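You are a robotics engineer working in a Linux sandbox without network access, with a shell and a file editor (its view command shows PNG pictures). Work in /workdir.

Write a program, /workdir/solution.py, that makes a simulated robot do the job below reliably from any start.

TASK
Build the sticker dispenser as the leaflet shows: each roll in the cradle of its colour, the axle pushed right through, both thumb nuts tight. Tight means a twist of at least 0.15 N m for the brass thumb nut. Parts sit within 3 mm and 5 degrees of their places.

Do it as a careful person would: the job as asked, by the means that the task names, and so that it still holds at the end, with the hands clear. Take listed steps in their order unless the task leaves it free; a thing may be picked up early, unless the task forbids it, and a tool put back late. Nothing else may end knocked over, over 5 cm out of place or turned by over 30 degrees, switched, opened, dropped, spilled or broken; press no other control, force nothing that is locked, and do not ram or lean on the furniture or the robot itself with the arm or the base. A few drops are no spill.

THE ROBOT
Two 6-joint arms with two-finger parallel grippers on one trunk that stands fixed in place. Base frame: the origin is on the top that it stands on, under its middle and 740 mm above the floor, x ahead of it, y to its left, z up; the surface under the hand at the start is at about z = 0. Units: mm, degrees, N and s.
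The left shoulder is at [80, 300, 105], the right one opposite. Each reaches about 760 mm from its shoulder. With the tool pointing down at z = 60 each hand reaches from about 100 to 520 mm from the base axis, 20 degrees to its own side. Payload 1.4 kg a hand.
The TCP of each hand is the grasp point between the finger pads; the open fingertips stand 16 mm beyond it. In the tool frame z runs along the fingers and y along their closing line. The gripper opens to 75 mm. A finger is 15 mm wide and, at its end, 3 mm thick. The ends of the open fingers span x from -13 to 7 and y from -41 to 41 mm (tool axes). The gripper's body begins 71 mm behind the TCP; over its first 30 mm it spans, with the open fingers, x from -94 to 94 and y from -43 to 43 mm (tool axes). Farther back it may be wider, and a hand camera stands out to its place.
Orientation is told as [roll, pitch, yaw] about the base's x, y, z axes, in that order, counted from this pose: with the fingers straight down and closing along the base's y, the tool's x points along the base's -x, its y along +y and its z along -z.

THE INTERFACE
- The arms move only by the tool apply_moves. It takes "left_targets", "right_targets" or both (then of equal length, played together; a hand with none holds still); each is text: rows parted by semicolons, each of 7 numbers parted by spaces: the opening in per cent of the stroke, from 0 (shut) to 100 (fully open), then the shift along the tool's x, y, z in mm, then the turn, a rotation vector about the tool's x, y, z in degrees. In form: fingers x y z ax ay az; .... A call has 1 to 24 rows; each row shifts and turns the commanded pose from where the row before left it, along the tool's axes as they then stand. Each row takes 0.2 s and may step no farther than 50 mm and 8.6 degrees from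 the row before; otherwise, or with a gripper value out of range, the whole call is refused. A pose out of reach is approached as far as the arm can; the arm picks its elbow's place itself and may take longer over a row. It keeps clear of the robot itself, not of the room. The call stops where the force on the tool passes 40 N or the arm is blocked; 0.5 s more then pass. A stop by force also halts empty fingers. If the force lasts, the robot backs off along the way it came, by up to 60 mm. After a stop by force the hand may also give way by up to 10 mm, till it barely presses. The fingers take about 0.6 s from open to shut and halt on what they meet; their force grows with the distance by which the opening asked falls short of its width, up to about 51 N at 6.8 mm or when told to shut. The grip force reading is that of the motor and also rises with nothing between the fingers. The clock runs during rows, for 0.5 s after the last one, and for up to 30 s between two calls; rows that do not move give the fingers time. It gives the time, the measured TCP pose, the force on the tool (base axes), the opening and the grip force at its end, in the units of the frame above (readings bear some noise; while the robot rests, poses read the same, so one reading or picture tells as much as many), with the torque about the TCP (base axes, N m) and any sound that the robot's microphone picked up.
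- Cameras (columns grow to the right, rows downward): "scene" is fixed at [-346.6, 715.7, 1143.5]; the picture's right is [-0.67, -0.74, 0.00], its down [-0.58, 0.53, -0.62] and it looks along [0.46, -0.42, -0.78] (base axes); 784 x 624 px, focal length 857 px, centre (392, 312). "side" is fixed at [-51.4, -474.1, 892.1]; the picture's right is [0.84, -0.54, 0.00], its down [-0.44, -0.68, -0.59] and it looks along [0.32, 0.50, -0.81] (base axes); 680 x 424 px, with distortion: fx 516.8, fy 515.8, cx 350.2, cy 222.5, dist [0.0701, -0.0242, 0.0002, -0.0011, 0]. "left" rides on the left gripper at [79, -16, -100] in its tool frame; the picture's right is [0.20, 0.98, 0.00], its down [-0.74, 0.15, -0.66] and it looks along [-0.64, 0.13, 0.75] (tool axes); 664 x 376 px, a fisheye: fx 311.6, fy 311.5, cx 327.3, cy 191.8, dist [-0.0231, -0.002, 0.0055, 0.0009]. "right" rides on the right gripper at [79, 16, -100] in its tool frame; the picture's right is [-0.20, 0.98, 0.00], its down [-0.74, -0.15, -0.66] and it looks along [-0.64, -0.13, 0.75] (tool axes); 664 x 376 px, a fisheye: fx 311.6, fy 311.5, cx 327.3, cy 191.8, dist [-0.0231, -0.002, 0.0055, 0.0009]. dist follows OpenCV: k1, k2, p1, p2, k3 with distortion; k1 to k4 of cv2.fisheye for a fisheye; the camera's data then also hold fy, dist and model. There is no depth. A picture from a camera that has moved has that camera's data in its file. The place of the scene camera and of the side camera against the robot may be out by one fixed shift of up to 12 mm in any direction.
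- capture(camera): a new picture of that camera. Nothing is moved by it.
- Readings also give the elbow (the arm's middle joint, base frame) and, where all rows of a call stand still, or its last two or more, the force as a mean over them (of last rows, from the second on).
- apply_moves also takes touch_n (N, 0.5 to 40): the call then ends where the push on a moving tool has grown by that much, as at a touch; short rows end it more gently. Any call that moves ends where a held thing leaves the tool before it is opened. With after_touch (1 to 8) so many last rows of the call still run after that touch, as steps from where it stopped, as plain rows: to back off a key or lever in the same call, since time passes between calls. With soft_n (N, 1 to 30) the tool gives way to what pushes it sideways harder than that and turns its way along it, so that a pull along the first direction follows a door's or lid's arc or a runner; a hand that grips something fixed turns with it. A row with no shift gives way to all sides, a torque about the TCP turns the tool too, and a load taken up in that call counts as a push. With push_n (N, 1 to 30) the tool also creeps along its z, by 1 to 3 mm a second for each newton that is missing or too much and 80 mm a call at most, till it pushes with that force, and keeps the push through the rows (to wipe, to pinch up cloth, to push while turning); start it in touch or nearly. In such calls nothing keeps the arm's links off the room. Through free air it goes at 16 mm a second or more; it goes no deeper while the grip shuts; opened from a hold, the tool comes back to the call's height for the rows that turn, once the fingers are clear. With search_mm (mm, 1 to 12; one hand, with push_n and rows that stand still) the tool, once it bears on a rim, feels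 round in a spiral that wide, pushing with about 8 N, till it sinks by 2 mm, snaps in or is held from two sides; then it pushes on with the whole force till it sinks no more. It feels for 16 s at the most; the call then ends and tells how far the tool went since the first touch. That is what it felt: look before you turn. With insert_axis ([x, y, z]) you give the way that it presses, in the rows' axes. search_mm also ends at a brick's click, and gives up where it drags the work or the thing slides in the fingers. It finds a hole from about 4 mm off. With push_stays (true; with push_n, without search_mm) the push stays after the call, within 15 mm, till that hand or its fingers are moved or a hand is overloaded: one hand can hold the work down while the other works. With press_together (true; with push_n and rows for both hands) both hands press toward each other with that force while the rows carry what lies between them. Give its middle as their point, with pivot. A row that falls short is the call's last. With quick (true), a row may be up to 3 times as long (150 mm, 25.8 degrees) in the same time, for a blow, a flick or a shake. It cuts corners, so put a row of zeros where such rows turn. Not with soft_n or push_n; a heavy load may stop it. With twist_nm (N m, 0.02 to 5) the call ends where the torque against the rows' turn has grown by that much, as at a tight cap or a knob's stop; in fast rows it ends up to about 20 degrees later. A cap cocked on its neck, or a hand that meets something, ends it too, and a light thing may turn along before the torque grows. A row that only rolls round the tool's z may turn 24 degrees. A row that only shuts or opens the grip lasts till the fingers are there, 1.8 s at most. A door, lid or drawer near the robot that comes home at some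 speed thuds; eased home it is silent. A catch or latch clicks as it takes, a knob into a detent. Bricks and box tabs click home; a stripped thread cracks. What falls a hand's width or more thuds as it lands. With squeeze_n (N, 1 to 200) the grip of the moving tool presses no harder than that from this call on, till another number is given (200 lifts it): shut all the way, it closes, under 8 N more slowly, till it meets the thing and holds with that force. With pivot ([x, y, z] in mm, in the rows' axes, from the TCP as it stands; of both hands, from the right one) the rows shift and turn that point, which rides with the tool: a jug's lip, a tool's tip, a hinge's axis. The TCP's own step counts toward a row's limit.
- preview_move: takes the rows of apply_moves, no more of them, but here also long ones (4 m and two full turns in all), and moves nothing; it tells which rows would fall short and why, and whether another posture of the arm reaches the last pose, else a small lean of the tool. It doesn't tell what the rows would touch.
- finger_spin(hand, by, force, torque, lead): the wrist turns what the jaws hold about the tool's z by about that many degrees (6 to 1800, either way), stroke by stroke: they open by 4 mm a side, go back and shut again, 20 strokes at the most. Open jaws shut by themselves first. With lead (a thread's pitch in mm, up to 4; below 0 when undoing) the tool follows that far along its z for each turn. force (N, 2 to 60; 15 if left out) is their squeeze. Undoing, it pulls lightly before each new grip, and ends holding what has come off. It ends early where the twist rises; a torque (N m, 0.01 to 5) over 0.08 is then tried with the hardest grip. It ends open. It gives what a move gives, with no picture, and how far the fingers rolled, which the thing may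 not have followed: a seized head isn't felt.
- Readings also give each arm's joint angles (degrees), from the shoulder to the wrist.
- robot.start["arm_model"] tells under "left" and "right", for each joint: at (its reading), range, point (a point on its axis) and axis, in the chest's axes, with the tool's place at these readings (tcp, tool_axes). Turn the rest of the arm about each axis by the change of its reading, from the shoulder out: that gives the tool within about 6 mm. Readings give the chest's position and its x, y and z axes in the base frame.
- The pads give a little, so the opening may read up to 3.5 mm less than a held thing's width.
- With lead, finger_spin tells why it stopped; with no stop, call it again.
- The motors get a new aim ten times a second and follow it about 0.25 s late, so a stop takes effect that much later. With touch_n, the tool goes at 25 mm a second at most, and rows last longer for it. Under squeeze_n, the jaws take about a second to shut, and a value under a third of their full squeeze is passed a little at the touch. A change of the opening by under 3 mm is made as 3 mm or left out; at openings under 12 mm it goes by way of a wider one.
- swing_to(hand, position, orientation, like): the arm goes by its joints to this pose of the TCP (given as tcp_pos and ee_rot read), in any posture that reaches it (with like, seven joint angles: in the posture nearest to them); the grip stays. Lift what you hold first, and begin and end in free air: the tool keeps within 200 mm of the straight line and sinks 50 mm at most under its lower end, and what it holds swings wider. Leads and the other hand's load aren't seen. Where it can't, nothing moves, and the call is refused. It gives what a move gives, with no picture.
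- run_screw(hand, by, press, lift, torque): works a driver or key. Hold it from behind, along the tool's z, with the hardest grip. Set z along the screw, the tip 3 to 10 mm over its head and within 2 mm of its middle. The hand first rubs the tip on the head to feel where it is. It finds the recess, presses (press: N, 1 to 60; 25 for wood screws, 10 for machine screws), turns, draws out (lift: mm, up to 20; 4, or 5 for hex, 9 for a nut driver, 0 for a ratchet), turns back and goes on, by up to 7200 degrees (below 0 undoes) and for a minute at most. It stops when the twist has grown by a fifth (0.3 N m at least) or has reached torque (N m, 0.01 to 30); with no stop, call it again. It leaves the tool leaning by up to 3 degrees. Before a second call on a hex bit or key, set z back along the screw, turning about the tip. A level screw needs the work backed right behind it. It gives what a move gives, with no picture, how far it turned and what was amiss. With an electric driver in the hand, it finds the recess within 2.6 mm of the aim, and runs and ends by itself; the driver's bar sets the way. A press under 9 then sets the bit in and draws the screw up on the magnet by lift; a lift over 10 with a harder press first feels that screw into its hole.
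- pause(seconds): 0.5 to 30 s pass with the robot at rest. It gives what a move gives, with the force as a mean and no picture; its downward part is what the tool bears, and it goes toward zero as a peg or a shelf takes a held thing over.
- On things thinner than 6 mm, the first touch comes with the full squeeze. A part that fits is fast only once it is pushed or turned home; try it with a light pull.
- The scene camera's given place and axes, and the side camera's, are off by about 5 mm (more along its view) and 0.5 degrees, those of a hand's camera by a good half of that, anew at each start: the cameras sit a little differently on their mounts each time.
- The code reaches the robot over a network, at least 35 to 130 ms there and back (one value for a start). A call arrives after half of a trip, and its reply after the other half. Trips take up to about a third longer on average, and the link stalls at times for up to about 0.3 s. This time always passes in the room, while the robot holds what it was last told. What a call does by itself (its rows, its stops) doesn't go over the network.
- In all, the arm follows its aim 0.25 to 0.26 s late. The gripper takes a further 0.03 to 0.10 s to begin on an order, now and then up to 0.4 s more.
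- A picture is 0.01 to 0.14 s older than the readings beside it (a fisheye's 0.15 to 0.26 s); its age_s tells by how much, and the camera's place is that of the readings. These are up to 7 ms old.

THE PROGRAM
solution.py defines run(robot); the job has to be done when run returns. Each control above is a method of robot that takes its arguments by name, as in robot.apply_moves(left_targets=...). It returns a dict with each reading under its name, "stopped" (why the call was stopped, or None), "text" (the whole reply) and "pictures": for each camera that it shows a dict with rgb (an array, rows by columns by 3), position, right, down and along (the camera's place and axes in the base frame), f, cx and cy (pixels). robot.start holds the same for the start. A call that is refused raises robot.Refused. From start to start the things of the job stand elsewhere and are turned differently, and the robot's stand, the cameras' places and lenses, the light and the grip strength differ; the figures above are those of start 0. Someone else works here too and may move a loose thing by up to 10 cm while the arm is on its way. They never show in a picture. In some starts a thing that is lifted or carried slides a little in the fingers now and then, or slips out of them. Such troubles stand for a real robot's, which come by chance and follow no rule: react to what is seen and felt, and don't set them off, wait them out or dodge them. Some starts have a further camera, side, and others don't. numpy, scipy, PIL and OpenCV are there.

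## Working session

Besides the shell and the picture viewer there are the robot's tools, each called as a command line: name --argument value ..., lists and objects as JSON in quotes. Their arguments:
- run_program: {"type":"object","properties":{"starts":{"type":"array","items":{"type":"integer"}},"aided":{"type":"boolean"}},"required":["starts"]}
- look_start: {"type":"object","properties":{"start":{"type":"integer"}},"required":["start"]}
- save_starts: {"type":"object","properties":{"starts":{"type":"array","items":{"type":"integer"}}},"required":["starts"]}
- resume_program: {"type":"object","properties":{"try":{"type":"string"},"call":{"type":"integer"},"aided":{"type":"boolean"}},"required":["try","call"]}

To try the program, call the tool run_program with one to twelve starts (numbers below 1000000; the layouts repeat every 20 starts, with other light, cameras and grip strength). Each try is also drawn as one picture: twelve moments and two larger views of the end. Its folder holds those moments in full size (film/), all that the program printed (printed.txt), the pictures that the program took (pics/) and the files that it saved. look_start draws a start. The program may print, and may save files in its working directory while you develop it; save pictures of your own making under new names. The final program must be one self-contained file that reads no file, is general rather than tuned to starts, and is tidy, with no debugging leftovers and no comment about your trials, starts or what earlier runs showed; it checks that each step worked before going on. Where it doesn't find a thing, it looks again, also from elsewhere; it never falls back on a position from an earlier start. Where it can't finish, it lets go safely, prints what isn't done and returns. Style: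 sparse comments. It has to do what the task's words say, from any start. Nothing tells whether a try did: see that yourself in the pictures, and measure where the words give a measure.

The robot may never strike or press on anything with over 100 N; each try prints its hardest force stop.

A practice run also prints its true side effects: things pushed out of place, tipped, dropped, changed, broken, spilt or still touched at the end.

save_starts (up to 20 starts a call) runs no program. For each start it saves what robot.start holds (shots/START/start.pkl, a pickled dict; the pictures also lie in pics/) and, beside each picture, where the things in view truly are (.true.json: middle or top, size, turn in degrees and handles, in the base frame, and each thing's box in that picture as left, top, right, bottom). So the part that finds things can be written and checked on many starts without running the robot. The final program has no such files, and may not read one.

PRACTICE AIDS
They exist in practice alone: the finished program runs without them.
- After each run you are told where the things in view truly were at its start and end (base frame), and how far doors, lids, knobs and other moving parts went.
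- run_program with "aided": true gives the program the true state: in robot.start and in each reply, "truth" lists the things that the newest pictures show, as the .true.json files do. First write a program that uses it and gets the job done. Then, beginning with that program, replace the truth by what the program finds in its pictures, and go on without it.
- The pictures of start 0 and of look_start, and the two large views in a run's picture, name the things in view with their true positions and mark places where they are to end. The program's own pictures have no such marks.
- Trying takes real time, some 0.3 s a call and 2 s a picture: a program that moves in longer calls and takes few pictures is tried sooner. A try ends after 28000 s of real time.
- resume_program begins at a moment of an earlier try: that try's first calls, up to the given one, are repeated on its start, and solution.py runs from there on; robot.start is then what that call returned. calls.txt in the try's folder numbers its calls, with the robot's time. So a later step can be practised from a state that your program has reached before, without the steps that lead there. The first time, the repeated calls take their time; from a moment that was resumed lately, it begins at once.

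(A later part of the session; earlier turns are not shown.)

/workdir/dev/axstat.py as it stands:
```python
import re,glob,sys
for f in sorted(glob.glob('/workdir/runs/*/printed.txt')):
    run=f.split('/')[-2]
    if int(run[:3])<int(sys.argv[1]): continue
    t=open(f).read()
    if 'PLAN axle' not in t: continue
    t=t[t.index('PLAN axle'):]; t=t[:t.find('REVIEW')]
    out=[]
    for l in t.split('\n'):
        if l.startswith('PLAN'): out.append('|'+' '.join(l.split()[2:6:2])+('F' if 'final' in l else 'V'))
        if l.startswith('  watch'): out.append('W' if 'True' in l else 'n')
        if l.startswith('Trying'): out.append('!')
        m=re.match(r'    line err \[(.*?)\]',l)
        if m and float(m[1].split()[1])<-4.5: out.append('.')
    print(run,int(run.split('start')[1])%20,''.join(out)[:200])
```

```bash
cd /workdir && grep -n -B9 -A3 "Trying again" runs/030_start105/printed.txt | cut -c1-230; sed -n '/PLAN axle/,/REVIEW/p' runs/030_start105/printed.txt | grep -E "held|watch|line err \[[^]]* -([4-9]|[0-9][0-9])\." | cut -c1-150 | head -40
```

```text
882-    preview right 1 right hand would fall short: row 1 (row 1: joint 6 at its end (1 is at the shoulder); short by 361.0 mm and 86.0 degrees; no clear posture reaches the last pose
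883-PLAN thumb nut 2 right cost 6.2 final w 22 z [-0.07 -0.31 -0.95] [ 0.3  -0.17 -0.94] 0.6s
884-  [1404] travel left [ 20. -20.  95.  80.   0.   0.] err [-1.8  0.9  0.6  0.3  0.1 -0. ]
885-  [1409] travel right [ 76.   2. 124.  75.   6.   1.] err [ 1.  -1.3 -0.1 -0.5  0.2  0.5]
886-[1409] pic 204 right kit 0.88/316 [-1.51  0.58 -0.8   0.03  0.19 -0.09] 
887-  refit thumb nut 2 ok 0.61 n48 [-255.2 -297.4    6.3] off 269.9 mm 2.0 deg
888-    line err [-0.2 -1.5  1.3 -0.4  0.3  0.1] F [2.5, 0.6, 4.0]
889-    opening 0 -> 21.0 21.6
890-    REPLY None ["right hand out of reach, approached as far as the arm can: row 4 (row 4: the arm would meet the robot's body; short by 4.0 mm and 0.0 degrees)"]
891:Trying again: the right arm halted: out of reach.
892-    line err [ 1.1  0.5 -1.2  0.4 -0.  -0. ] F [-1.1, 0.6, -2.2]
893-[1420] pic 205 right kit 0.88/317 [-1.14  0.8  -0.27  0.03  0.01  0.22] 
894-  held thumb nut 2 0.77/44 v1 sure at [-194.9 -179.    33.7    1.9   -0.3    0. ] hold [-2.8 -0.  12.6] chg [-0.9 -0.3  0.9]
    line err [-2.  -2.  -5.9 -0.7  0.8 -0.2] F [-6.9, -4.1, -3.6]
  held axle 0.89/195 v1 sure at [  -0.6 -235.5    5.7   -4.9    0.     0.4] hold [-96.  -1.  70.] chg [4.1 3.7 3.6]
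  watch True
  held axle 0.58/275 v2 sure at [  -0.7 -234.9    5.3   -4.7    0.     0.3] hold [-96.7  -1.1  70.4] chg [-0.6  0.4 -0.2]
  held axle 0.62/277 v2 sure at [   0.2 -232.4    0.3    0.5   -0.     0.1] hold [-97.3  -0.8  68.9] chg [-0.7 -1.5 -0.7]
  held axle 0.61/271 v2 sure at [  -1.  -232.3   -0.5    0.1    0.     0.3] hold [-97.7  -0.7  68.8] chg [-0.4 -0.1 -0.2]
  held axle 0.63/285 v2 sure at [   1.  -231.8    0.4    0.    -0.    -0.1] hold [-97.5  -0.9  68.9] chg [0.3 0.1 0.1]
  held axle 0.63/278 v2 sure at [  -0.2 -231.9    0.9    0.3    0.     0.1] hold [-97.8  -0.7  68.4] chg [-0.3 -0.5 -0.3]
    line err [-0.4 -6.5  0.3 -0.3 -0.1 -0.4] F [0.5, -5.5, -0.3]
    line err [-0.5 -4.5 -0.8 -0.4  0.3 -0.1] F [3.7, -4.8, -0.6]
    line err [ 0.1 -9.   0.1 -0.9 -0.1 -0.1] F [3.0, -6.4, 0.1]
    line err [-0.1 -5.2 -1.5 -0.5  0.   0. ] F [2.6, -4.2, -1.2]
    line err [-1.9 -5.2 -1.5 -0.5  0.6  0.1] F [2.2, -4.4, -1.1]
  held axle 0.95/188 v1 sure at [   1.3 -233.    31.     0.8   -0.    -0. ] hold [-98.8  -0.6  67.2] chg [-1.  -1.2 -0.9]
  watch True
  held axle 0.75/311 v2 sure at [   1.4 -232.7   32.8    1.6   -0.     0.1] hold [-99.9  -0.2  66.2] chg [-1.1 -1.  -0.8]
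  held axle 0.73/324 v2 sure at [   0.1 -232.3   -1.3   -0.2    0.    -0.1] hold [-100.    -0.3   66.2] chg [-0.1 -0.  -0. ]
  held axle 0.74/329 v2 sure at [  -0.3 -231.    -0.4   -0.2   -0.     0. ] hold [-100.2   -0.5   66.8] chg [-0.2  0.6  0.1]
  held axle 0.63/13 v1 sure at [ -0.3 -14.6  -0.9  -0.2   0.   -0.5] hold [-100.4   -0.4   66.4] chg [-0.3 -0.5 -0.3]
  held axle 1.00/10 v1 sure at [ 0.   1.2 -0.8 -0.4 -0.  -0.1] hold [-100.5   -0.4   66.3] chg [-0.1 -0.  -0. ]
  held axle 1.00/10 v1 sure at [-0.1  3.1 -0.8 -0.3 -0.  -0.1] hold [-100.5   -0.3   66.3] chg [-0.  0. -0.]
  held axle 0.00/0 v1 UNSURE at [-0.9 -7.7 -0.8 -0.   0.  -0.2] hold [111.1   0.    3.1] chg [0. 0. 0.]
  held axle 0.00/0 v1 UNSURE at [-0.4  2.  -1.  -0.1 -0.  -0.4] hold [111.1   0.    3.1] chg [0. 0. 0.]
  held axle 0.00/0 v1 UNSURE at [ 0.2  3.1 -1.4 -0.2 -0.  -0.2] hold [111.1   0.    3.1] chg [0. 0. 0.]
  held axle 0.00/0 v1 UNSURE at [ 0.3 -0.9 -1.8  0.1  0.  -0.1] hold [111.3   0.    3.5] chg [0. 0. 0.]
  held axle 0.00/0 v1 UNSURE at [-0.3  1.8 -2.  -0.   0.  -0.6] hold [111.3   0.    3.5] chg [0. 0. 0.]
  held axle 0.01/0 v1 UNSURE at [ 0.1  2.8 -1.9 -0.1 -0.  -0.3] hold [111.3   0.    3.5] chg [0. 0. 0.]
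```

```bash
cd /workdir && grep -E "^PLAN|^PINCH|^REVIEW" runs/030_start94/printed.txt | cut -c1-110 | sed -n '8,80p'
```

```text
REVIEW wrong: []
PLAN purple roll right cost 2.1 final w 55 z [-0.01  0.33 -0.94] [ 0.    0.34 -0.94] 0.2s
PLAN yellow roll left cost 1.6 final w 55 z [ 0.04 -0.3  -0.95] [-0.   -0.17 -0.98] 0.2s
PLAN green roll right cost 4.2 via [ -15.  -215.    39.5] w 22 z [-0. -0. -1.] [ 0.  0. -1.] 0.5s
PLAN green roll right cost 1.7 final w 55 z [ 0.    0.15 -0.99] [ 0.    0.17 -0.98] 0.2s
PLAN blue roll right cost 1.4 final w 55 z [-0.02  0.17 -0.99] [ 0.    0.17 -0.98] 0.2s
PLAN red roll right cost 3.4 final w 55 z [ 0.44 -0.29 -0.85] [ 0.    0.17 -0.98] 0.4s
PLAN orange roll right cost 1.5 final w 55 z [ 0.01  0.17 -0.99] [ 0.    0.17 -0.98] 0.3s
REVIEW wrong: []
PLAN axle right cost 3.0 final w 19.6 z [ 0.    0.17 -0.98] [-0.34  0.17 -0.93] 0.7s
REVIEW wrong: ['plate 1', 'plate 2', 'plate 4', 'plate 5', 'plate 6', 'plate 7']
PINCH plate 1
REVIEW wrong: ['plate 6', 'axle']
PINCH plate 6
REVIEW wrong: ['axle', 'orange roll']
PLAN axle left cost 1.0 final w 19.6 z [ 0.17 -0.17 -0.97] [ 0.17 -0.17 -0.97] 0.7s
REVIEW wrong: ['plate 1', 'orange roll']
PINCH plate 1
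REVIEW wrong: ['orange roll']
PINCH orange roll
REVIEW wrong: []
PLAN peel bar left cost 1.1 final w 20 z [ 0.  0. -1.] [ 0.  0. -1.] 0.0s
PLAN thumb nut 1 right cost 0.1 via [-112.  -80.   18.] w 22 z [-0.02 -0.   -1.  ] [ 0.  0. -1.] 0.3s
PLAN thumb nut 1 left cost 0.4 final w 22 z [-0.  0. -1.] [ 0.  0. -1.] 0.2s
PLAN thumb nut 2 right cost 0.1 final w 22 z [-0. -0. -1.] [ 0.  0. -1.] 0.1s
REVIEW wrong: []
```

```bash
cd /workdir && cp -r src v/src_bak_032 && grep -h "REPLY" runs/029*/printed.txt runs/030*/printed.txt | sed -E 's/[0-9.]+/N/g' | cut -c1-170 | sort | uniq -c | sort -rn | head; tail -3 solution.py
```

```text
     36     REPLY stopped in row N (left hand): the torque grew by the amount asked; the commanded pose is now the measured one ['stopped in row N (left hand): the torque grew by
     10     REPLY stopped in row N (right hand): the torque grew by the amount asked; the commanded pose is now the measured one ['stopped in row N (right hand): the torque grew 
      3     REPLY None ["right hand out of reach, approached as far as the arm can: row N (row N: the arm can't take that pose from this posture; short by N mm and N degrees)"]
      2     REPLY stopped in row N (right hand): the held thing left the tool; the commanded pose is now the measured one ['stopped in row N (right hand): the held thing left the
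      2     REPLY stopped in row N (left hand): the held thing left the tool; the commanded pose is now the measured one ['stopped in row N (left hand): the held thing left the t
      2     REPLY None ["right hand out of reach, approached as far as the arm can: row N (row N: the arm would meet the robot's body; short by N mm and N degrees)"]
      1     REPLY None ["left hand out of reach, approached as far as the arm can: row N (row N: the arm can't take that pose from this posture; short by N mm and N degrees)"]
        for r in LOG: r['rgb'] = cv2.imencode('.png', r['rgb'])[1]
        pickle.dump(LOG, open('log.pkl', 'wb')); pickle.dump(CALLS, open('calls.pkl', 'wb'))
        print(' ' * 3000)
```

run_program --starts '[101,102,103,106,107,109,110,111,114,115,116,117]'

```text
start 101: the program ran to its end; ended at 1534 s after 832 calls; force stops 0; side effects: none; picture: runs/032_start101/film.png
truly, at the start (base frame, mm): divider plate middle [390.0, 490.0, 36.0], turned 0.0 degrees; divider plate middle [390.0, 451.0, 36.0], turned 0.0 degrees; divider plate middle [390.0, 412.0, 36.0], turned 0.0 degrees; divider plate middle [390.0, 373.0, 36.0], turned 0.0 degrees; divider plate middle [390.0, 334.0, 36.0], turned 0.0 degrees; divider plate middle [390.0, 295.0, 36.0], turned 0.0 degrees; divider plate middle [390.0, 256.0, 36.0], turned 0.0 degrees; purple sticker roll middle [482.0, -213.0, 40.0], turned -4.0 degrees; yellow sticker roll middle [315.0, -135.0, 40.0], turned -90.0 degrees; green sticker roll middle [474.0, -317.0, 40.0], turned -177.0 degrees; blue sticker roll middle [366.0, -76.0, 40.0], turned 85.0 degrees; red sticker roll middle [315.0, -305.0, 40.0], turned -90.0 degrees; orange sticker roll middle [322.0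, -250.0, 40.0], turned -122.0 degrees; steel axle middle [460.0, 80.0, 28.0], turned -90.0 degrees; peel bar middle [250.0, 375.0, 27.0], turned -90.0 degrees; brass thumb nut middle [230.0, -180.0, 18.0], turned -90.0 degrees
truly, at the end (base frame, mm): divider plate middle [331.0, 179.0, 46.0], turned 0.0 degrees; divider plate middle [330.0, 146.0, 46.0], turned 0.0 degrees; divider plate middle [330.0, 113.0, 46.0], turned 0.0 degrees; divider plate middle [330.0, 80.0, 46.0], turned 0.0 degrees; divider plate middle [329.0, 47.0, 46.0], turned 0.0 degrees; divider plate middle [329.0, 14.0, 46.0], turned 0.0 degrees; divider plate middle [329.0, -19.0, 46.0], turned 0.0 degrees; purple sticker roll middle [330.0, 165.0, 58.0], turned 90.0 degrees; yellow sticker roll middle [329.0, 131.0, 58.0], turned -90.0 degrees; green sticker roll middle [329.0, 98.0, 58.0], turned -90.0 degrees; blue sticker roll middle [330.0, 65.0, 58.0], turned 90.0 degrees; red sticker roll middle [329.0, 32.0, 58.0], turned -90.0 degrees; orange sticker roll middle [329.0, 0.0, 58.0], turned -90.0 degrees; steel axle middle [330.0, 80.0, 57.0], turned -91.0 degrees; peel bar middle [268.0, 80.0, 40.0], turned 90.0 degrees; brass thumb nut middle [268.0, -33.0, 49.0], turned -82.0 degrees

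start 102: the program ran to its end; ended at 1462 s after 813 calls; force stops 0; side effects: none; picture: runs/032_start102/film.png
truly, at the start (base frame, mm): divider plate middle [390.0, 440.0, 36.0], turned 0.0 degrees; divider plate middle [390.0, 401.0, 36.0], turned 0.0 degrees; divider plate middle [390.0, 362.0, 36.0], turned 0.0 degrees; divider plate middle [390.0, 323.0, 36.0], turned 0.0 degrees; divider plate middle [390.0, 284.0, 36.0], turned 0.0 degrees; divider plate middle [390.0, 245.0, 36.0], turned 0.0 degrees; divider plate middle [390.0, 206.0, 36.0], turned 0.0 degrees; purple sticker roll middle [412.0, -309.0, 40.0], turned 112.0 degrees; yellow sticker roll middle [332.0, -156.0, 40.0], turned -176.0 degrees; green sticker roll middle [425.0, -355.0, 40.0], turned -90.0 degrees; blue sticker roll middle [380.0, -171.0, 40.0], turned 178.0 degrees; red sticker roll middle [352.0, -401.0, 40.0], turned 64.0 degrees; orange sticker roll middle [347.0, -295.0, 40.0], turned -25.0 degrees; steel axle middle [460.0, 30.0, 28.0], turned -90.0 degrees; peel bar middle [250.0, 325.0, 27.0], turned -90.0 degrees; brass thumb nut middle [230.0, -230.0, 18.0], turned -90.0 degrees
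truly, at the end (base frame, mm): divider plate middle [330.0, 129.0, 46.0], turned 0.0 degrees; divider plate middle [330.0, 96.0, 46.0], turned 0.0 degrees; divider plate middle [329.0, 63.0, 46.0], turned 0.0 degrees; divider plate middle [329.0, 30.0, 46.0], turned 0.0 degrees; divider plate middle [329.0, -3.0, 46.0], turned 0.0 degrees; divider plate middle [329.0, -36.0, 46.0], turned 0.0 degrees; divider plate middle [328.0, -69.0, 46.0], turned 0.0 degrees; purple sticker roll middle [329.0, 113.0, 58.0], turned -91.0 degrees; yellow sticker roll middle [330.0, 81.0, 58.0], turned -90.0 degrees; green sticker roll middle [329.0, 48.0, 58.0], turned 90.0 degrees; blue sticker roll middle [329.0, 15.0, 58.0], turned -90.0 degrees; red sticker roll middle [329.0, -18.0, 58.0], turned 90.0 degrees; orange sticker roll middle [329.0, -52.0, 58.0], turned 91.0 degrees; steel axle middle [329.0, 30.0, 57.0], turned -91.0 degrees; peel bar middle [267.0, 30.0, 40.0], turned 90.0 degrees; brass thumb nut middle [268.0, 145.0, 49.0], turned -37.0 degrees

start 103: the program ran to its end; ended at 2178 s after 1240 calls; force stops 0; side effects: none; picture: runs/032_start103/film.png
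truly, at the start (base frame, mm): divider plate middle [340.0, 490.0, 36.0], turned 0.0 degrees; divider plate middle [340.0, 451.0, 36.0], turned 0.0 degrees; divider plate middle [340.0, 412.0, 36.0], turned 0.0 degrees; divider plate middle [340.0, 373.0, 36.0], turned 0.0 degrees; divider plate middle [340.0, 334.0, 36.0], turned 0.0 degrees; divider plate middle [340.0, 295.0, 36.0], turned 0.0 degrees; divider plate middle [340.0, 256.0, 36.0], turned 0.0 degrees; purple sticker roll middle [388.0, -273.0, 40.0], turned -4.0 degrees; yellow sticker roll middle [260.0, -101.0, 40.0], turned 8.0 degrees; green sticker roll middle [398.0, -336.0, 40.0], turned 113.0 degrees; blue sticker roll middle [413.0, -122.0, 40.0], turned -153.0 degrees; red sticker roll middle [308.0, -319.0, 40.0], turned -7.0 degrees; orange sticker roll middle [265.0, -220.0, 40.0], turned -90.0 degrees; steel axle middle [410.0, 80.0, 28.0], turned -90.0 degrees; peel bar middle [200.0, 375.0, 27.0], turned -90.0 degrees; brass thumb nut middle [129.0, -175.0, 11.0], turned -118.0 degrees
truly, at the end (base frame, mm): divider plate middle [281.0, 179.0, 46.0], turned 0.0 degrees; divider plate middle [280.0, 147.0, 46.0], turned 0.0 degrees; divider plate middle [280.0, 114.0, 46.0], turned 0.0 degrees; divider plate middle [280.0, 80.0, 46.0], turned 0.0 degrees; divider plate middle [280.0, 48.0, 46.0], turned 0.0 degrees; divider plate middle [280.0, 15.0, 46.0], turned 0.0 degrees; divider plate middle [279.0, -18.0, 46.0], turned 0.0 degrees; purple sticker roll middle [280.0, 165.0, 58.0], turned 89.0 degrees; yellow sticker roll middle [281.0, 132.0, 58.0], turned -89.0 degrees; green sticker roll middle [280.0, 98.0, 58.0], turned -90.0 degrees; blue sticker roll middle [280.0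, 66.0, 58.0], turned -90.0 degrees; red sticker roll middle [280.0, 33.0, 58.0], turned 90.0 degrees; orange sticker roll middle [280.0, -3.0, 58.0], turned 90.0 degrees; steel axle middle [280.0, 80.0, 57.0], turned -91.0 degrees; peel bar middle [218.0, 81.0, 40.0], turned 90.0 degrees; brass thumb nut middle [218.0, -33.0, 49.0], turned -44.0 degrees

start 106: the program ran to its end; ended at 1408 s after 763 calls; force stops 0; side effects: none; picture: runs/032_start106/film.png
truly, at the start (base frame, mm): divider plate middle [390.0, 390.0, 36.0], turned 0.0 degrees; divider plate middle [390.0, 351.0, 36.0], turned 0.0 degrees; divider plate middle [390.0, 312.0, 36.0], turned 0.0 degrees; divider plate middle [390.0, 273.0, 36.0], turned 0.0 degrees; divider plate middle [390.0, 234.0, 36.0], turned 0.0 degrees; divider plate middle [390.0, 195.0, 36.0], turned 0.0 degrees; divider plate middle [390.0, 156.0, 36.0], turned 0.0 degrees; purple sticker roll middle [461.0, -348.0, 40.0], turned 33.0 degrees; yellow sticker roll middle [315.0, -235.0, 40.0], turned -90.0 degrees; green sticker roll middle [437.0, -435.0, 40.0], turned -146.0 degrees; blue sticker roll middle [481.0, -231.0, 40.0], turned 104.0 degrees; red sticker roll middle [311.0, -435.0, 40.0], turned -138.0 degrees; orange sticker roll middle [296.0, -365.0, 40.0], turned 80.0 degrees; steel axle middle [460.0, -20.0, 28.0], turned -90.0 degrees; peel bar middle [250.0, 275.0, 27.0], turned -90.0 degrees; brass thumb nut middle [246.0, -281.0, 18.0], turned 36.0 degrees
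truly, at the end (base frame, mm): divider plate middle [330.0, 79.0, 46.0], turned -1.0 degrees; divider plate middle [329.0, 46.0, 46.0], turned 0.0 degrees; divider plate middle [329.0, 13.0, 46.0], turned 0.0 degrees; divider plate middle [329.0, -20.0, 46.0], turned -1.0 degrees; divider plate middle [329.0, -53.0, 46.0], turned 0.0 degrees; divider plate middle [328.0, -86.0, 46.0], turned 0.0 degrees; divider plate middle [328.0, -119.0, 46.0], turned 0.0 degrees; purple sticker roll middle [329.0, 65.0, 58.0], turned 90.0 degrees; yellow sticker roll middle [329.0, 31.0, 58.0], turned -90.0 degrees; green sticker roll middle [330.0, -2.0, 58.0], turned -90.0 degrees; blue sticker roll middle [328.0, -37.0, 58.0], turned -90.0 degrees; red sticker roll middle [328.0, -69.0, 58.0], turned -90.0 degrees; orange sticker roll middle [328.0, -102.0, 58.0], turned -90.0 degrees; steel axle middle [330.0, -20.0, 57.0], turned -90.0 degrees; peel bar middle [267.0, -20.0, 40.0], turned -90.0 degrees; brass thumb nut middle [268.0, 95.0, 49.0], turned 75.0 degrees

start 107: the program ran to its end; ended at 1769 s after 945 calls; force stops 0; side effects: none; picture: runs/032_start107/film.png
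truly, at the start (base frame, mm): divider plate middle [390.0, 440.0, 36.0], turned 0.0 degrees; divider plate middle [390.0, 401.0, 36.0], turned 0.0 degrees; divider plate middle [390.0, 362.0, 36.0], turned 0.0 degrees; divider plate middle [390.0, 323.0, 36.0], turned 0.0 degrees; divider plate middle [390.0, 284.0, 36.0], turned 0.0 degrees; divider plate middle [390.0, 245.0, 36.0], turned 0.0 degrees; divider plate middle [390.0, 206.0, 36.0], turned 0.0 degrees; purple sticker roll middle [461.0, -246.0, 40.0], turned 71.0 degrees; yellow sticker roll middle [313.0, -163.0, 40.0], turned -2.0 degrees; green sticker roll middle [403.0, -382.0, 40.0], turned 101.0 degrees; blue sticker roll middle [475.0, -155.0, 40.0], turned 79.0 degrees; red sticker roll middle [312.0, -380.0, 40.0], turned 47.0 degrees; orange sticker roll middle [271.0, -300.0, 40.0], turned -29.0 degrees; steel axle middle [460.0, 30.0, 28.0], turned -90.0 degrees; peel bar middle [250.0, 325.0, 27.0], turned -90.0 degrees; brass thumb nut middle [230.0, -230.0, 18.0], turned -90.0 degrees
truly, at the end (base frame, mm): divider plate middle [330.0, 130.0, 46.0], turned 0.0 degrees; divider plate middle [330.0, 96.0, 46.0], turned 0.0 degrees; divider plate middle [330.0, 63.0, 46.0], turned 0.0 degrees; divider plate middle [330.0, 30.0, 46.0], turned 0.0 degrees; divider plate middle [330.0, -3.0, 46.0], turned 0.0 degrees; divider plate middle [329.0, -36.0, 46.0], turned 0.0 degrees; divider plate middle [329.0, -69.0, 46.0], turned 0.0 degrees; purple sticker roll middle [330.0, 114.0, 58.0], turned 90.0 degrees; yellow sticker roll middle [329.0, 79.0, 58.0], turned -90.0 degrees; green sticker roll middle [329.0, 48.0, 58.0], turned -90.0 degrees; blue sticker roll middle [331.0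, 15.0, 58.0], turned 90.0 degrees; red sticker roll middle [329.0, -17.0, 58.0], turned 90.0 degrees; orange sticker roll middle [329.0, -53.0, 58.0], turned 90.0 degrees; steel axle middle [329.0, 29.0, 57.0], turned -91.0 degrees; peel bar middle [268.0, 31.0, 40.0], turned 90.0 degrees; brass thumb nut middle [268.0, 145.0, 49.0], turned -101.0 degrees

start 109: the program ran to its end; ended at 1602 s after 887 calls; force stops 0; side effects: none; picture: runs/032_start109/film.png
truly, at the start (base frame, mm): divider plate middle [390.0, 440.0, 36.0], turned 0.0 degrees; divider plate middle [390.0, 401.0, 36.0], turned 0.0 degrees; divider plate middle [390.0, 362.0, 36.0], turned 0.0 degrees; divider plate middle [390.0, 323.0, 36.0], turned 0.0 degrees; divider plate middle [390.0, 284.0, 36.0], turned 0.0 degrees; divider plate middle [390.0, 245.0, 36.0], turned 0.0 degrees; divider plate middle [390.0, 206.0, 36.0], turned 0.0 degrees; purple sticker roll middle [552.0, -290.0, 28.0], turned 73.0 degrees; yellow sticker roll middle [314.0, -145.0, 40.0], turned 119.0 degrees; green sticker roll middle [398.0, -386.0, 40.0], turned -101.0 degrees; blue sticker roll middle [480.0, -182.0, 40.0], turned 23.0 degrees; red sticker roll middle [352.0, -328.0, 40.0], turned -79.0 degrees; orange sticker roll middle [315.0, -270.0, 40.0], turned -90.0 degrees; steel axle middle [460.0, 30.0, 28.0], turned -90.0 degrees; peel bar middle [250.0, 325.0, 27.0], turned -90.0 degrees; brass thumb nut middle [230.0, -230.0, 18.0], turned -90.0 degrees
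truly, at the end (base frame, mm): divider plate middle [330.0, 129.0, 46.0], turned 0.0 degrees; divider plate middle [330.0, 96.0, 46.0], turned 0.0 degrees; divider plate middle [330.0, 63.0, 46.0], turned 0.0 degrees; divider plate middle [329.0, 30.0, 46.0], turned 0.0 degrees; divider plate middle [329.0, -3.0, 46.0], turned 0.0 degrees; divider plate middle [329.0, -36.0, 46.0], turned 0.0 degrees; divider plate middle [329.0, -69.0, 46.0], turned 0.0 degrees; purple sticker roll middle [329.0, 115.0, 58.0], turned 90.0 degrees; yellow sticker roll middle [329.0, 81.0, 58.0], turned 90.0 degrees; green sticker roll middle [329.0, 48.0, 58.0], turned 90.0 degrees; blue sticker roll middle [330.0, 14.0, 58.0], turned 90.0 degrees; red sticker roll middle [329.0, -18.0, 58.0], turned 90.0 degrees; orange sticker roll middle [329.0, -53.0, 58.0], turned -90.0 degrees; steel axle middle [329.0, 30.0, 57.0], turned -91.0 degrees; peel bar middle [267.0, 32.0, 40.0], turned 90.0 degrees; brass thumb nut middle [267.0, -83.0, 49.0], turned -58.0 degrees

start 110: the program ran to its end; ended at 1701 s after 914 calls; force stops 0; side effects: none; picture: runs/032_start110/film.png
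truly, at the start (base frame, mm): divider plate middle [390.0, 440.0, 36.0], turned 0.0 degrees; divider plate middle [390.0, 401.0, 36.0], turned 0.0 degrees; divider plate middle [390.0, 362.0, 36.0], turned 0.0 degrees; divider plate middle [390.0, 323.0, 36.0], turned 0.0 degrees; divider plate middle [390.0, 284.0, 36.0], turned 0.0 degrees; divider plate middle [390.0, 245.0, 36.0], turned 0.0 degrees; divider plate middle [390.0, 206.0, 36.0], turned 0.0 degrees; purple sticker roll middle [398.0, -313.0, 40.0], turned -72.0 degrees; yellow sticker roll middle [301.0, -148.0, 40.0], turned -79.0 degrees; green sticker roll middle [479.0, -334.0, 40.0], turned 60.0 degrees; blue sticker roll middle [442.0, -160.0, 40.0], turned 93.0 degrees; red sticker roll middle [332.0, -389.0, 40.0], turned 14.0 degrees; orange sticker roll middle [315.0, -270.0, 40.0], turned -90.0 degrees; steel axle middle [460.0, 30.0, 28.0], turned -90.0 degrees; peel bar middle [250.0, 325.0, 27.0], turned -90.0 degrees; brass thumb nut middle [230.0, -230.0, 18.0], turned -90.0 degrees
truly, at the end (base frame, mm): divider plate middle [330.0, 130.0, 46.0], turned 0.0 degrees; divider plate middle [330.0, 97.0, 46.0], turned 0.0 degrees; divider plate middle [329.0, 63.0, 46.0], turned 0.0 degrees; divider plate middle [330.0, 31.0, 46.0], turned -1.0 degrees; divider plate middle [329.0, -2.0, 46.0], turned 0.0 degrees; divider plate middle [329.0, -36.0, 46.0], turned 0.0 degrees; divider plate middle [329.0, -69.0, 46.0], turned 0.0 degrees; purple sticker roll middle [329.0, 114.0, 58.0], turned 90.0 degrees; yellow sticker roll middle [329.0, 82.0, 58.0], turned -90.0 degrees; green sticker roll middle [329.0, 48.0, 58.0], turned 90.0 degrees; blue sticker roll middle [329.0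, 14.0, 58.0], turned 90.0 degrees; red sticker roll middle [330.0, -18.0, 58.0], turned 90.0 degrees; orange sticker roll middle [329.0, -53.0, 58.0], turned -90.0 degrees; steel axle middle [329.0, 30.0, 57.0], turned -90.0 degrees; peel bar middle [267.0, 31.0, 40.0], turned 90.0 degrees; brass thumb nut middle [268.0, 145.0, 49.0], turned -107.0 degrees

start 111: the program ran to its end; ended at 1654 s after 957 calls; force stops 0; side effects: none; picture: runs/032_start111/film.png
truly, at the start (base frame, mm): divider plate middle [390.0, 440.0, 36.0], turned 0.0 degrees; divider plate middle [390.0, 401.0, 36.0], turned 0.0 degrees; divider plate middle [390.0, 362.0, 36.0], turned 0.0 degrees; divider plate middle [390.0, 323.0, 36.0], turned 0.0 degrees; divider plate middle [390.0, 284.0, 36.0], turned 0.0 degrees; divider plate middle [390.0, 245.0, 36.0], turned 0.0 degrees; divider plate middle [390.0, 206.0, 36.0], turned 0.0 degrees; purple sticker roll middle [425.0, -270.0, 40.0], turned -90.0 degrees; yellow sticker roll middle [315.0, -185.0, 40.0], turned -90.0 degrees; green sticker roll middle [483.0, -330.0, 40.0], turned -39.0 degrees; blue sticker roll middle [407.0, -142.0, 40.0], turned -9.0 degrees; red sticker roll middle [343.0, -380.0, 40.0], turned -52.0 degrees; orange sticker roll middle [361.0, -298.0, 40.0], turned 163.0 degrees; steel axle middle [460.0, 30.0, 28.0], turned -90.0 degrees; peel bar middle [250.0, 325.0, 27.0], turned -90.0 degrees; brass thumb nut middle [230.0, -230.0, 18.0], turned -90.0 degrees
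truly, at the end (base frame, mm): divider plate middle [330.0, 129.0, 46.0], turned 0.0 degrees; divider plate middle [330.0, 96.0, 46.0], turned 0.0 degrees; divider plate middle [330.0, 63.0, 46.0], turned 0.0 degrees; divider plate middle [329.0, 30.0, 46.0], turned 0.0 degrees; divider plate middle [329.0, -3.0, 46.0], turned 0.0 degrees; divider plate middle [329.0, -36.0, 46.0], turned 0.0 degrees; divider plate middle [329.0, -69.0, 46.0], turned 0.0 degrees; purple sticker roll middle [331.0, 115.0, 58.0], turned 90.0 degrees; yellow sticker roll middle [330.0, 81.0, 58.0], turned -90.0 degrees; green sticker roll middle [330.0, 48.0, 58.0], turned 90.0 degrees; blue sticker roll middle [330.0, 14.0, 58.0], turned 90.0 degrees; red sticker roll middle [330.0, -18.0, 58.0], turned 90.0 degrees; orange sticker roll middle [329.0, -51.0, 58.0], turned -90.0 degrees; steel axle middle [330.0, 30.0, 57.0], turned -90.0 degrees; peel bar middle [268.0, 31.0, 40.0], turned 90.0 degrees; brass thumb nut middle [268.0, 145.0, 49.0], turned -105.0 degrees

start 114: the program ran to its end; ended at 1028 s after 405 calls; force stops 1, the hardest at 40 N; side effects: none; picture: runs/032_start114/film.png
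truly, at the start (base frame, mm): divider plate middle [390.0, 440.0, 36.0], turned 0.0 degrees; divider plate middle [390.0, 401.0, 36.0], turned 0.0 degrees; divider plate middle [390.0, 362.0, 36.0], turned 0.0 degrees; divider plate middle [390.0, 323.0, 36.0], turned 0.0 degrees; divider plate middle [390.0, 284.0, 36.0], turned 0.0 degrees; divider plate middle [390.0, 245.0, 36.0], turned 0.0 degrees; divider plate middle [390.0, 206.0, 36.0], turned 0.0 degrees; purple sticker roll middle [425.0, -270.0, 40.0], turned -90.0 degrees; yellow sticker roll middle [326.0, -145.0, 40.0], turned -142.0 degrees; green sticker roll middle [434.0, -411.0, 40.0], turned 6.0 degrees; blue sticker roll middle [429.0, -161.0, 40.0], turned 97.0 degrees; red sticker roll middle [326.0, -394.0, 40.0], turned 37.0 degrees; orange sticker roll middle [315.0, -270.0, 40.0], turned -90.0 degrees; steel axle middle [460.0, 30.0, 28.0], turned -90.0 degrees; peel bar middle [250.0, 325.0, 27.0], turned -90.0 degrees; brass thumb nut middle [230.0, -230.0, 18.0], turned -90.0 degrees
truly, at the end (base frame, mm): divider plate middle [330.0, 129.0, 46.0], turned 0.0 degrees; divider plate middle [330.0, 96.0, 46.0], turned 0.0 degrees; divider plate middle [330.0, 63.0, 46.0], turned 0.0 degrees; divider plate middle [330.0, 30.0, 46.0], turned 0.0 degrees; divider plate middle [330.0, -3.0, 46.0], turned 0.0 degrees; divider plate middle [329.0, -36.0, 46.0], turned 0.0 degrees; divider plate middle [330.0, -69.0, 46.0], turned 0.0 degrees; purple sticker roll middle [329.0, 112.0, 58.0], turned -90.0 degrees; yellow sticker roll middle [331.0, 79.0, 58.0], turned -90.0 degrees; green sticker roll middle [434.0, -411.0, 40.0], turned 6.0 degrees; blue sticker roll middle [429.0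, -161.0, 40.0], turned 97.0 degrees; red sticker roll middle [326.0, -394.0, 40.0], turned 38.0 degrees; orange sticker roll middle [315.0, -270.0, 40.0], turned -90.0 degrees; steel axle middle [460.0, 30.0, 28.0], turned -90.0 degrees; peel bar middle [250.0, 325.0, 27.0], turned -90.0 degrees; brass thumb nut middle [230.0, -230.0, 18.0], turned -90.0 degrees

start 115: the program ran to its end; ended at 1776 s after 1015 calls; force stops 0; side effects: none; picture: runs/032_start115/film.png
truly, at the start (base frame, mm): divider plate middle [340.0, 440.0, 36.0], turned 0.0 degrees; divider plate middle [340.0, 401.0, 36.0], turned 0.0 degrees; divider plate middle [340.0, 362.0, 36.0], turned 0.0 degrees; divider plate middle [340.0, 323.0, 36.0], turned 0.0 degrees; divider plate middle [340.0, 284.0, 36.0], turned 0.0 degrees; divider plate middle [340.0, 245.0, 36.0], turned 0.0 degrees; divider plate middle [340.0, 206.0, 36.0], turned 0.0 degrees; purple sticker roll middle [396.0, -245.0, 40.0], turned -90.0 degrees; yellow sticker roll middle [265.0, -185.0, 40.0], turned -90.0 degrees; green sticker roll middle [338.0, -376.0, 40.0], turned 6.0 degrees; blue sticker roll middle [369.0, -133.0, 40.0], turned -75.0 degrees; red sticker roll middle [262.0, -375.0, 40.0], turned 137.0 degrees; orange sticker roll middle [283.0, -305.0, 40.0], turned -136.0 degrees; steel axle middle [410.0, 30.0, 28.0], turned -90.0 degrees; peel bar middle [200.0, 325.0, 27.0], turned -90.0 degrees; brass thumb nut middle [125.0, -227.0, 6.0], turned 174.0 degrees
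truly, at the end (base frame, mm): divider plate middle [280.0, 129.0, 46.0], turned 0.0 degrees; divider plate middle [281.0, 97.0, 46.0], turned 0.0 degrees; divider plate middle [281.0, 64.0, 46.0], turned 0.0 degrees; divider plate middle [281.0, 31.0, 46.0], turned 0.0 degrees; divider plate middle [281.0, -2.0, 46.0], turned 0.0 degrees; divider plate middle [280.0, -35.0, 46.0], turned 0.0 degrees; divider plate middle [280.0, -68.0, 46.0], turned 0.0 degrees; purple sticker roll middle [280.0, 112.0, 58.0], turned -90.0 degrees; yellow sticker roll middle [281.0, 79.0, 58.0], turned -90.0 degrees; green sticker roll middle [281.0, 48.0, 58.0], turned 90.0 degrees; blue sticker roll middle [280.0, 16.0, 58.0], turned -90.0 degrees; red sticker roll middle [279.0, -17.0, 58.0], turned -90.0 degrees; orange sticker roll middle [279.0, -51.0, 58.0], turned -90.0 degrees; steel axle middle [280.0, 29.0, 57.0], turned -90.0 degrees; peel bar middle [217.0, 31.0, 40.0], turned 90.0 degrees; brass thumb nut middle [218.0, -83.0, 49.0], turned -122.0 degrees

start 116: the program ran to its end; ended at 1774 s after 959 calls; force stops 0; side effects: none; picture: runs/032_start116/film.png
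truly, at the start (base frame, mm): divider plate middle [390.0, 340.0, 36.0], turned 0.0 degrees; divider plate middle [390.0, 301.0, 36.0], turned 0.0 degrees; divider plate middle [390.0, 262.0, 36.0], turned 0.0 degrees; divider plate middle [390.0, 223.0, 36.0], turned 0.0 degrees; divider plate middle [390.0, 184.0, 36.0], turned 0.0 degrees; divider plate middle [390.0, 145.0, 36.0], turned 0.0 degrees; divider plate middle [390.0, 106.0, 36.0], turned 0.0 degrees; purple sticker roll middle [446.0, -399.0, 40.0], turned -126.0 degrees; yellow sticker roll middle [313.0, -267.0, 40.0], turned -77.0 degrees; green sticker roll middle [425.0, -455.0, 40.0], turned -90.0 degrees; blue sticker roll middle [412.0, -259.0, 40.0], turned -81.0 degrees; red sticker roll middle [360.0, -488.0, 40.0], turned 159.0 degrees; orange sticker roll middle [344.0, -412.0, 40.0], turned -6.0 degrees; steel axle middle [460.0, -70.0, 28.0], turned -90.0 degrees; peel bar middle [250.0, 225.0, 27.0], turned -90.0 degrees; brass thumb nut middle [230.0, -330.0, 18.0], turned -90.0 degrees
truly, at the end (base frame, mm): divider plate middle [330.0, 30.0, 46.0], turned 0.0 degrees; divider plate middle [330.0, -4.0, 46.0], turned 0.0 degrees; divider plate middle [330.0, -37.0, 46.0], turned 0.0 degrees; divider plate middle [329.0, -70.0, 46.0], turned 0.0 degrees; divider plate middle [330.0, -103.0, 46.0], turned 0.0 degrees; divider plate middle [329.0, -136.0, 46.0], turned 0.0 degrees; divider plate middle [329.0, -169.0, 46.0], turned 0.0 degrees; purple sticker roll middle [330.0, 13.0, 58.0], turned -90.0 degrees; yellow sticker roll middle [331.0, -18.0, 58.0], turned 90.0 degrees; green sticker roll middle [330.0, -51.0, 58.0], turned 90.0 degrees; blue sticker roll middle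 [330.0, -86.0, 58.0], turned -90.0 degrees; red sticker roll middle [331.0, -118.0, 58.0], turned -90.0 degrees; orange sticker roll middle [330.0, -151.0, 58.0], turned -91.0 degrees; steel axle middle [329.0, -70.0, 57.0], turned -90.0 degrees; peel bar middle [268.0, -69.0, 40.0], turned -90.0 degrees; brass thumb nut middle [268.0, 45.0, 49.0], turned 19.0 degrees

start 117: the program ran to its end; ended at 1579 s after 919 calls; force stops 0; side effects: none; picture: runs/032_start117/film.png
truly, at the start (base frame, mm): divider plate middle [390.0, 440.0, 36.0], turned 0.0 degrees; divider plate middle [390.0, 401.0, 36.0], turned 0.0 degrees; divider plate middle [390.0, 362.0, 36.0], turned 0.0 degrees; divider plate middle [390.0, 323.0, 36.0], turned 0.0 degrees; divider plate middle [390.0, 284.0, 36.0], turned 0.0 degrees; divider plate middle [390.0, 245.0, 36.0], turned 0.0 degrees; divider plate middle [390.0, 206.0, 36.0], turned 0.0 degrees; purple sticker roll middle [425.0, -270.0, 40.0], turned -90.0 degrees; yellow sticker roll middle [344.0, -147.0, 40.0], turned -100.0 degrees; green sticker roll middle [472.0, -331.0, 40.0], turned -160.0 degrees; blue sticker roll middle [483.0, -174.0, 40.0], turned -179.0 degrees; red sticker roll middle [250.0, -381.0, 40.0], turned 49.0 degrees; orange sticker roll middle [329.0, -297.0, 40.0], turned 45.0 degrees; steel axle middle [460.0, 30.0, 28.0], turned -90.0 degrees; peel bar middle [250.0, 325.0, 27.0], turned -90.0 degrees; brass thumb nut middle [230.0, -230.0, 18.0], turned -90.0 degrees
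truly, at the end (base frame, mm): divider plate middle [330.0, 129.0, 46.0], turned 0.0 degrees; divider plate middle [329.0, 96.0, 46.0], turned -1.0 degrees; divider plate middle [329.0, 63.0, 46.0], turned 0.0 degrees; divider plate middle [329.0, 30.0, 46.0], turned 0.0 degrees; divider plate middle [329.0, -3.0, 46.0], turned 0.0 degrees; divider plate middle [329.0, -36.0, 46.0], turned 0.0 degrees; divider plate middle [329.0, -69.0, 46.0], turned 0.0 degrees; purple sticker roll middle [329.0, 114.0, 58.0], turned -90.0 degrees; yellow sticker roll middle [330.0, 81.0, 58.0], turned -90.0 degrees; green sticker roll middle [330.0, 47.0, 58.0], turned -90.0 degrees; blue sticker roll middle [330.0, 15.0, 58.0], turned -90.0 degrees; red sticker roll middle [329.0, -20.0, 58.0], turned 90.0 degrees; orange sticker roll middle [329.0, -51.0, 58.0], turned 90.0 degrees; steel axle middle [330.0, 30.0, 57.0], turned -90.0 degrees; peel bar middle [267.0, 31.0, 40.0], turned 90.0 degrees; brass thumb nut middle [266.0, -83.0, 49.0], turned -33.0 degrees
```

```bash
cd /workdir && for s in 101 102 103 106 107 109 110 111 114 115 116 117; do echo "== $s $(grep -E 'STRAIN' runs/032_start$s/printed.txt | awk '{printf "%s ", $8}')"; grep -E "Trying again|Stopped|Not done|BASE SLID|Traceback" runs/032_start$s/printed.txt | cut -c1-150; done; python dev/axstat.py 32 | tr '\n' ' '; echo; sed -n '/PLAN green roll/,$p' runs/032_start114/printed.txt | grep -v "preview" | cut -c1-170 | head -48
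```

```text
== 101 0.30 0.38 0.28 0.19 0.35 
== 102 0.30 0.30 0.29 0.31 
== 103 0.32 0.29 0.27 0.39 
Trying again: the orange roll slipped out.
Trying again: the thumb nut 1 is not where it was.
Trying again: the thumb nut 2 slipped out.
Trying again: the thumb nut 2 slid down its stud, so it has to be turned over.
== 106 0.28 0.38 0.34 0.21 0.28 
  BASE SLID (array([ 0.81, -0.23,  0.  ,  0.  ,  0.  ,  0.47]),)
== 107 0.29 0.30 0.30 0.34 
== 109 0.30 0.38 0.36 0.33 
== 110 0.36 0.33 0.29 0.31 
== 111 0.33 0.33 0.35 0.41 
Trying again: the thumb nut 1 slipped out.
Trying again: the thumb nut 1 slid down its stud, so it has to be turned over.
== 114 
Stopped: the green roll could not be put in its place.
Not done: green roll, blue roll, red roll, orange roll, axle, peel bar, thumb nut 1, thumb nut 2.
== 115 0.27 0.27 0.35 0.46 
Trying again: there is no free way for the right arm.
== 116 0.31 0.31 0.29 0.35 
Trying again: the orange roll slipped out.
Trying again: the thumb nut 2 slid down its stud, so it has to be turned over.
== 117 0.30 0.37 0.39 0.21 0.19 
Trying again: the right arm halted: out of reach.
Trying again: the right arm halted: out of reach.
Trying again: the thumb nut 2 is not where it was.
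032_start101 1 |right 5.1FW 032_start102 2 |right 1.6FW 032_start103 3 |right 5.1FW.. 032_start106 6 |right 1.0FW 032_start107 7 |right 1.6FW..W.. 032_start109 9 |right 2.6FW 032_start110 10 |right 3.6FW..W. 032_start111 11 |right 4.0FW..W 032_start115 15 |right 5.1FW. 032_start116 16 |right 0.3FW 032_start117 17 |right 2.0FW 
```

```bash
cd /workdir && grep -n -E "green|REPLY|PLAN (yel|pur)" runs/032_start114/printed.txt | cut -c1-190 | head -50
```

```text
13:  detect green roll 0.00 [3, 4, 5, 6] 10s
20:  detect green roll 0.00 [5, 6, 7] 6s
22:  detect green roll 0.00 [6, 7, 8] 2s
24:  detect green roll 0.00 [7, 8, 9] 4s
26:  detect green roll 0.00 [8, 9, 10] 3s
28:  detect green roll 0.00 [9, 10, 11] 6s
30:  detect green roll 0.00 [10, 11, 12] 8s
32:  detect green roll 0.00 [8, 9, 13] 7s
35:  detect green roll 0.00 [12, 13, 14] 9s
37:  detect green roll 0.00 [9, 13, 15] 7s
39:  detect green roll 0.00 [13, 15, 16] 5s
40:    REPLY stopped in row 8 (right hand): the force on the tool passed its limit at 40 N (the readings are from after the stop); the commanded pose is now the measured one ['the right fore
43:  detect green roll 0.15 [11, 12, 17] [  84.9 -426.9   38.9] y [ 0.    1.   -0.06] z [0.   0.06 1.  ] 9s
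46:  detect green roll 0.09 [16, 17, 18] [  85.5 -420.1   40. ] y [-0.98 -0.18  0.  ] z [0. 0. 1.] 5s
48:  detect green roll 0.08 [17, 18, 19] [  72.8 -415.8   39.9] y [-0.88 -0.47 -0.04] z [-0.03 -0.02  1.  ] 3s
50:  detect green roll 0.00 [16, 18, 20] 6s
52:  detect green roll 0.09 [18, 19, 21] [  78.4 -420.3   39.4] y [-0.86 -0.51 -0.  ] z [-0. -0.  1.] 7s
54:  detect green roll 0.00 [18, 20, 22] 6s
56:  detect green roll 0.13 [19, 21, 23] [-12.4  10.1  40.5] y [0.02 0.01 1.  ] z [ 0.   -1.    0.01] 5s
58:  detect green roll 0.00 [22, 23, 24] 3s
60:  detect green roll 0.14 [23, 24, 25] [-0.9 11.2 41.7] y [0.01 0.03 1.  ] z [ 0.   -1.    0.03] 2s
63:  detect green roll 0.16 [16, 17, 26] [  99.2 -434.5   40.9] y [-0.97 -0.14  0.2 ] z [0.2  0.03 0.98] 6s
65:  detect green roll 0.00 [14, 26, 27] 4s
67:  detect green roll 0.00 [26, 27, 28] 3s
69:  detect green roll 0.00 [27, 28, 29] 9s
73:  detect green roll 0.00 [27, 28, 30] 2s
75:  detect green roll 0.00 [26, 28, 31] 2s
77:  detect green roll 0.20 [30, 31, 32] [11.4 13.5 40.7] y [0.01 0.05 1.  ] z [-0.01 -1.    0.05] 5s
80:  detect green roll 0.20 [31, 32, 33] [-1.3 18.4 41.9] y [0.04 0.01 1.  ] z [ 0.   -1.    0.01] 5s
82:  detect green roll 0.26 [32, 33, 34] [15.6 13.  71.7] y [0.92 0.07 0.39] z [-0.39 -0.05  0.92] 4s
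84:  detect green roll 0.00 [32, 33, 35] 5s
86:  detect green roll 0.00 [33, 34, 36] 5s
88:  detect green roll 0.00 [34, 35, 37] 12s
90:  detect green roll 0.00 [35, 37, 38] 4s
92:  detect green roll 0.06 [36, 38, 39] [-6.5 17.8 39.3] y [ 0.03 -0.01  1.  ] z [-0.   -1.   -0.01] 5s
252:PLAN purple roll right cost 2.0 final w 55 z [-0.    0.34 -0.94] [ 0.    0.34 -0.94] 0.4s
274:PLAN yellow roll left cost 1.7 final w 55 z [ 0.02 -0.3  -0.95] [-0.   -0.17 -0.98] 0.5s
299:  detect green roll 0.00 [88] 2s
301:  detect green roll 0.00 [88, 89] 3s
303:  detect green roll 0.00 [88, 89, 90] 4s
305:  detect green roll 0.00 [89, 90, 91] 4s
307:  detect green roll 0.00 [90, 91, 92] 5s
309:  detect green roll 0.00 [90, 91, 93] 5s
311:  detect green roll 0.23 [90, 93, 94] [ 114.1 -434.8   47.2] y [0.84 0.43 0.33] z [-0.29 -0.15  0.94] 3s
313:  detect green roll 0.00 [93, 94, 95] 0s
315:  detect green roll 0.00 [94, 95, 96] 0s
318:  detect green roll 0.00 [95, 96, 97] 0s
320:  detect green roll 0.09 [96, 97, 98] [  78.8 -419.8   39.1] y [-0.85 -0.53  0.02] z [0.01 0.01 1.  ] 1s
322:  detect green roll 0.00 [95, 97, 99] 6s
324:  detect green roll 0.09 [98, 99, 100] [  78.8 -419.8   39.1] y [-0.85 -0.53  0.02] z [0.01 0.01 1.  ] 4s
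```

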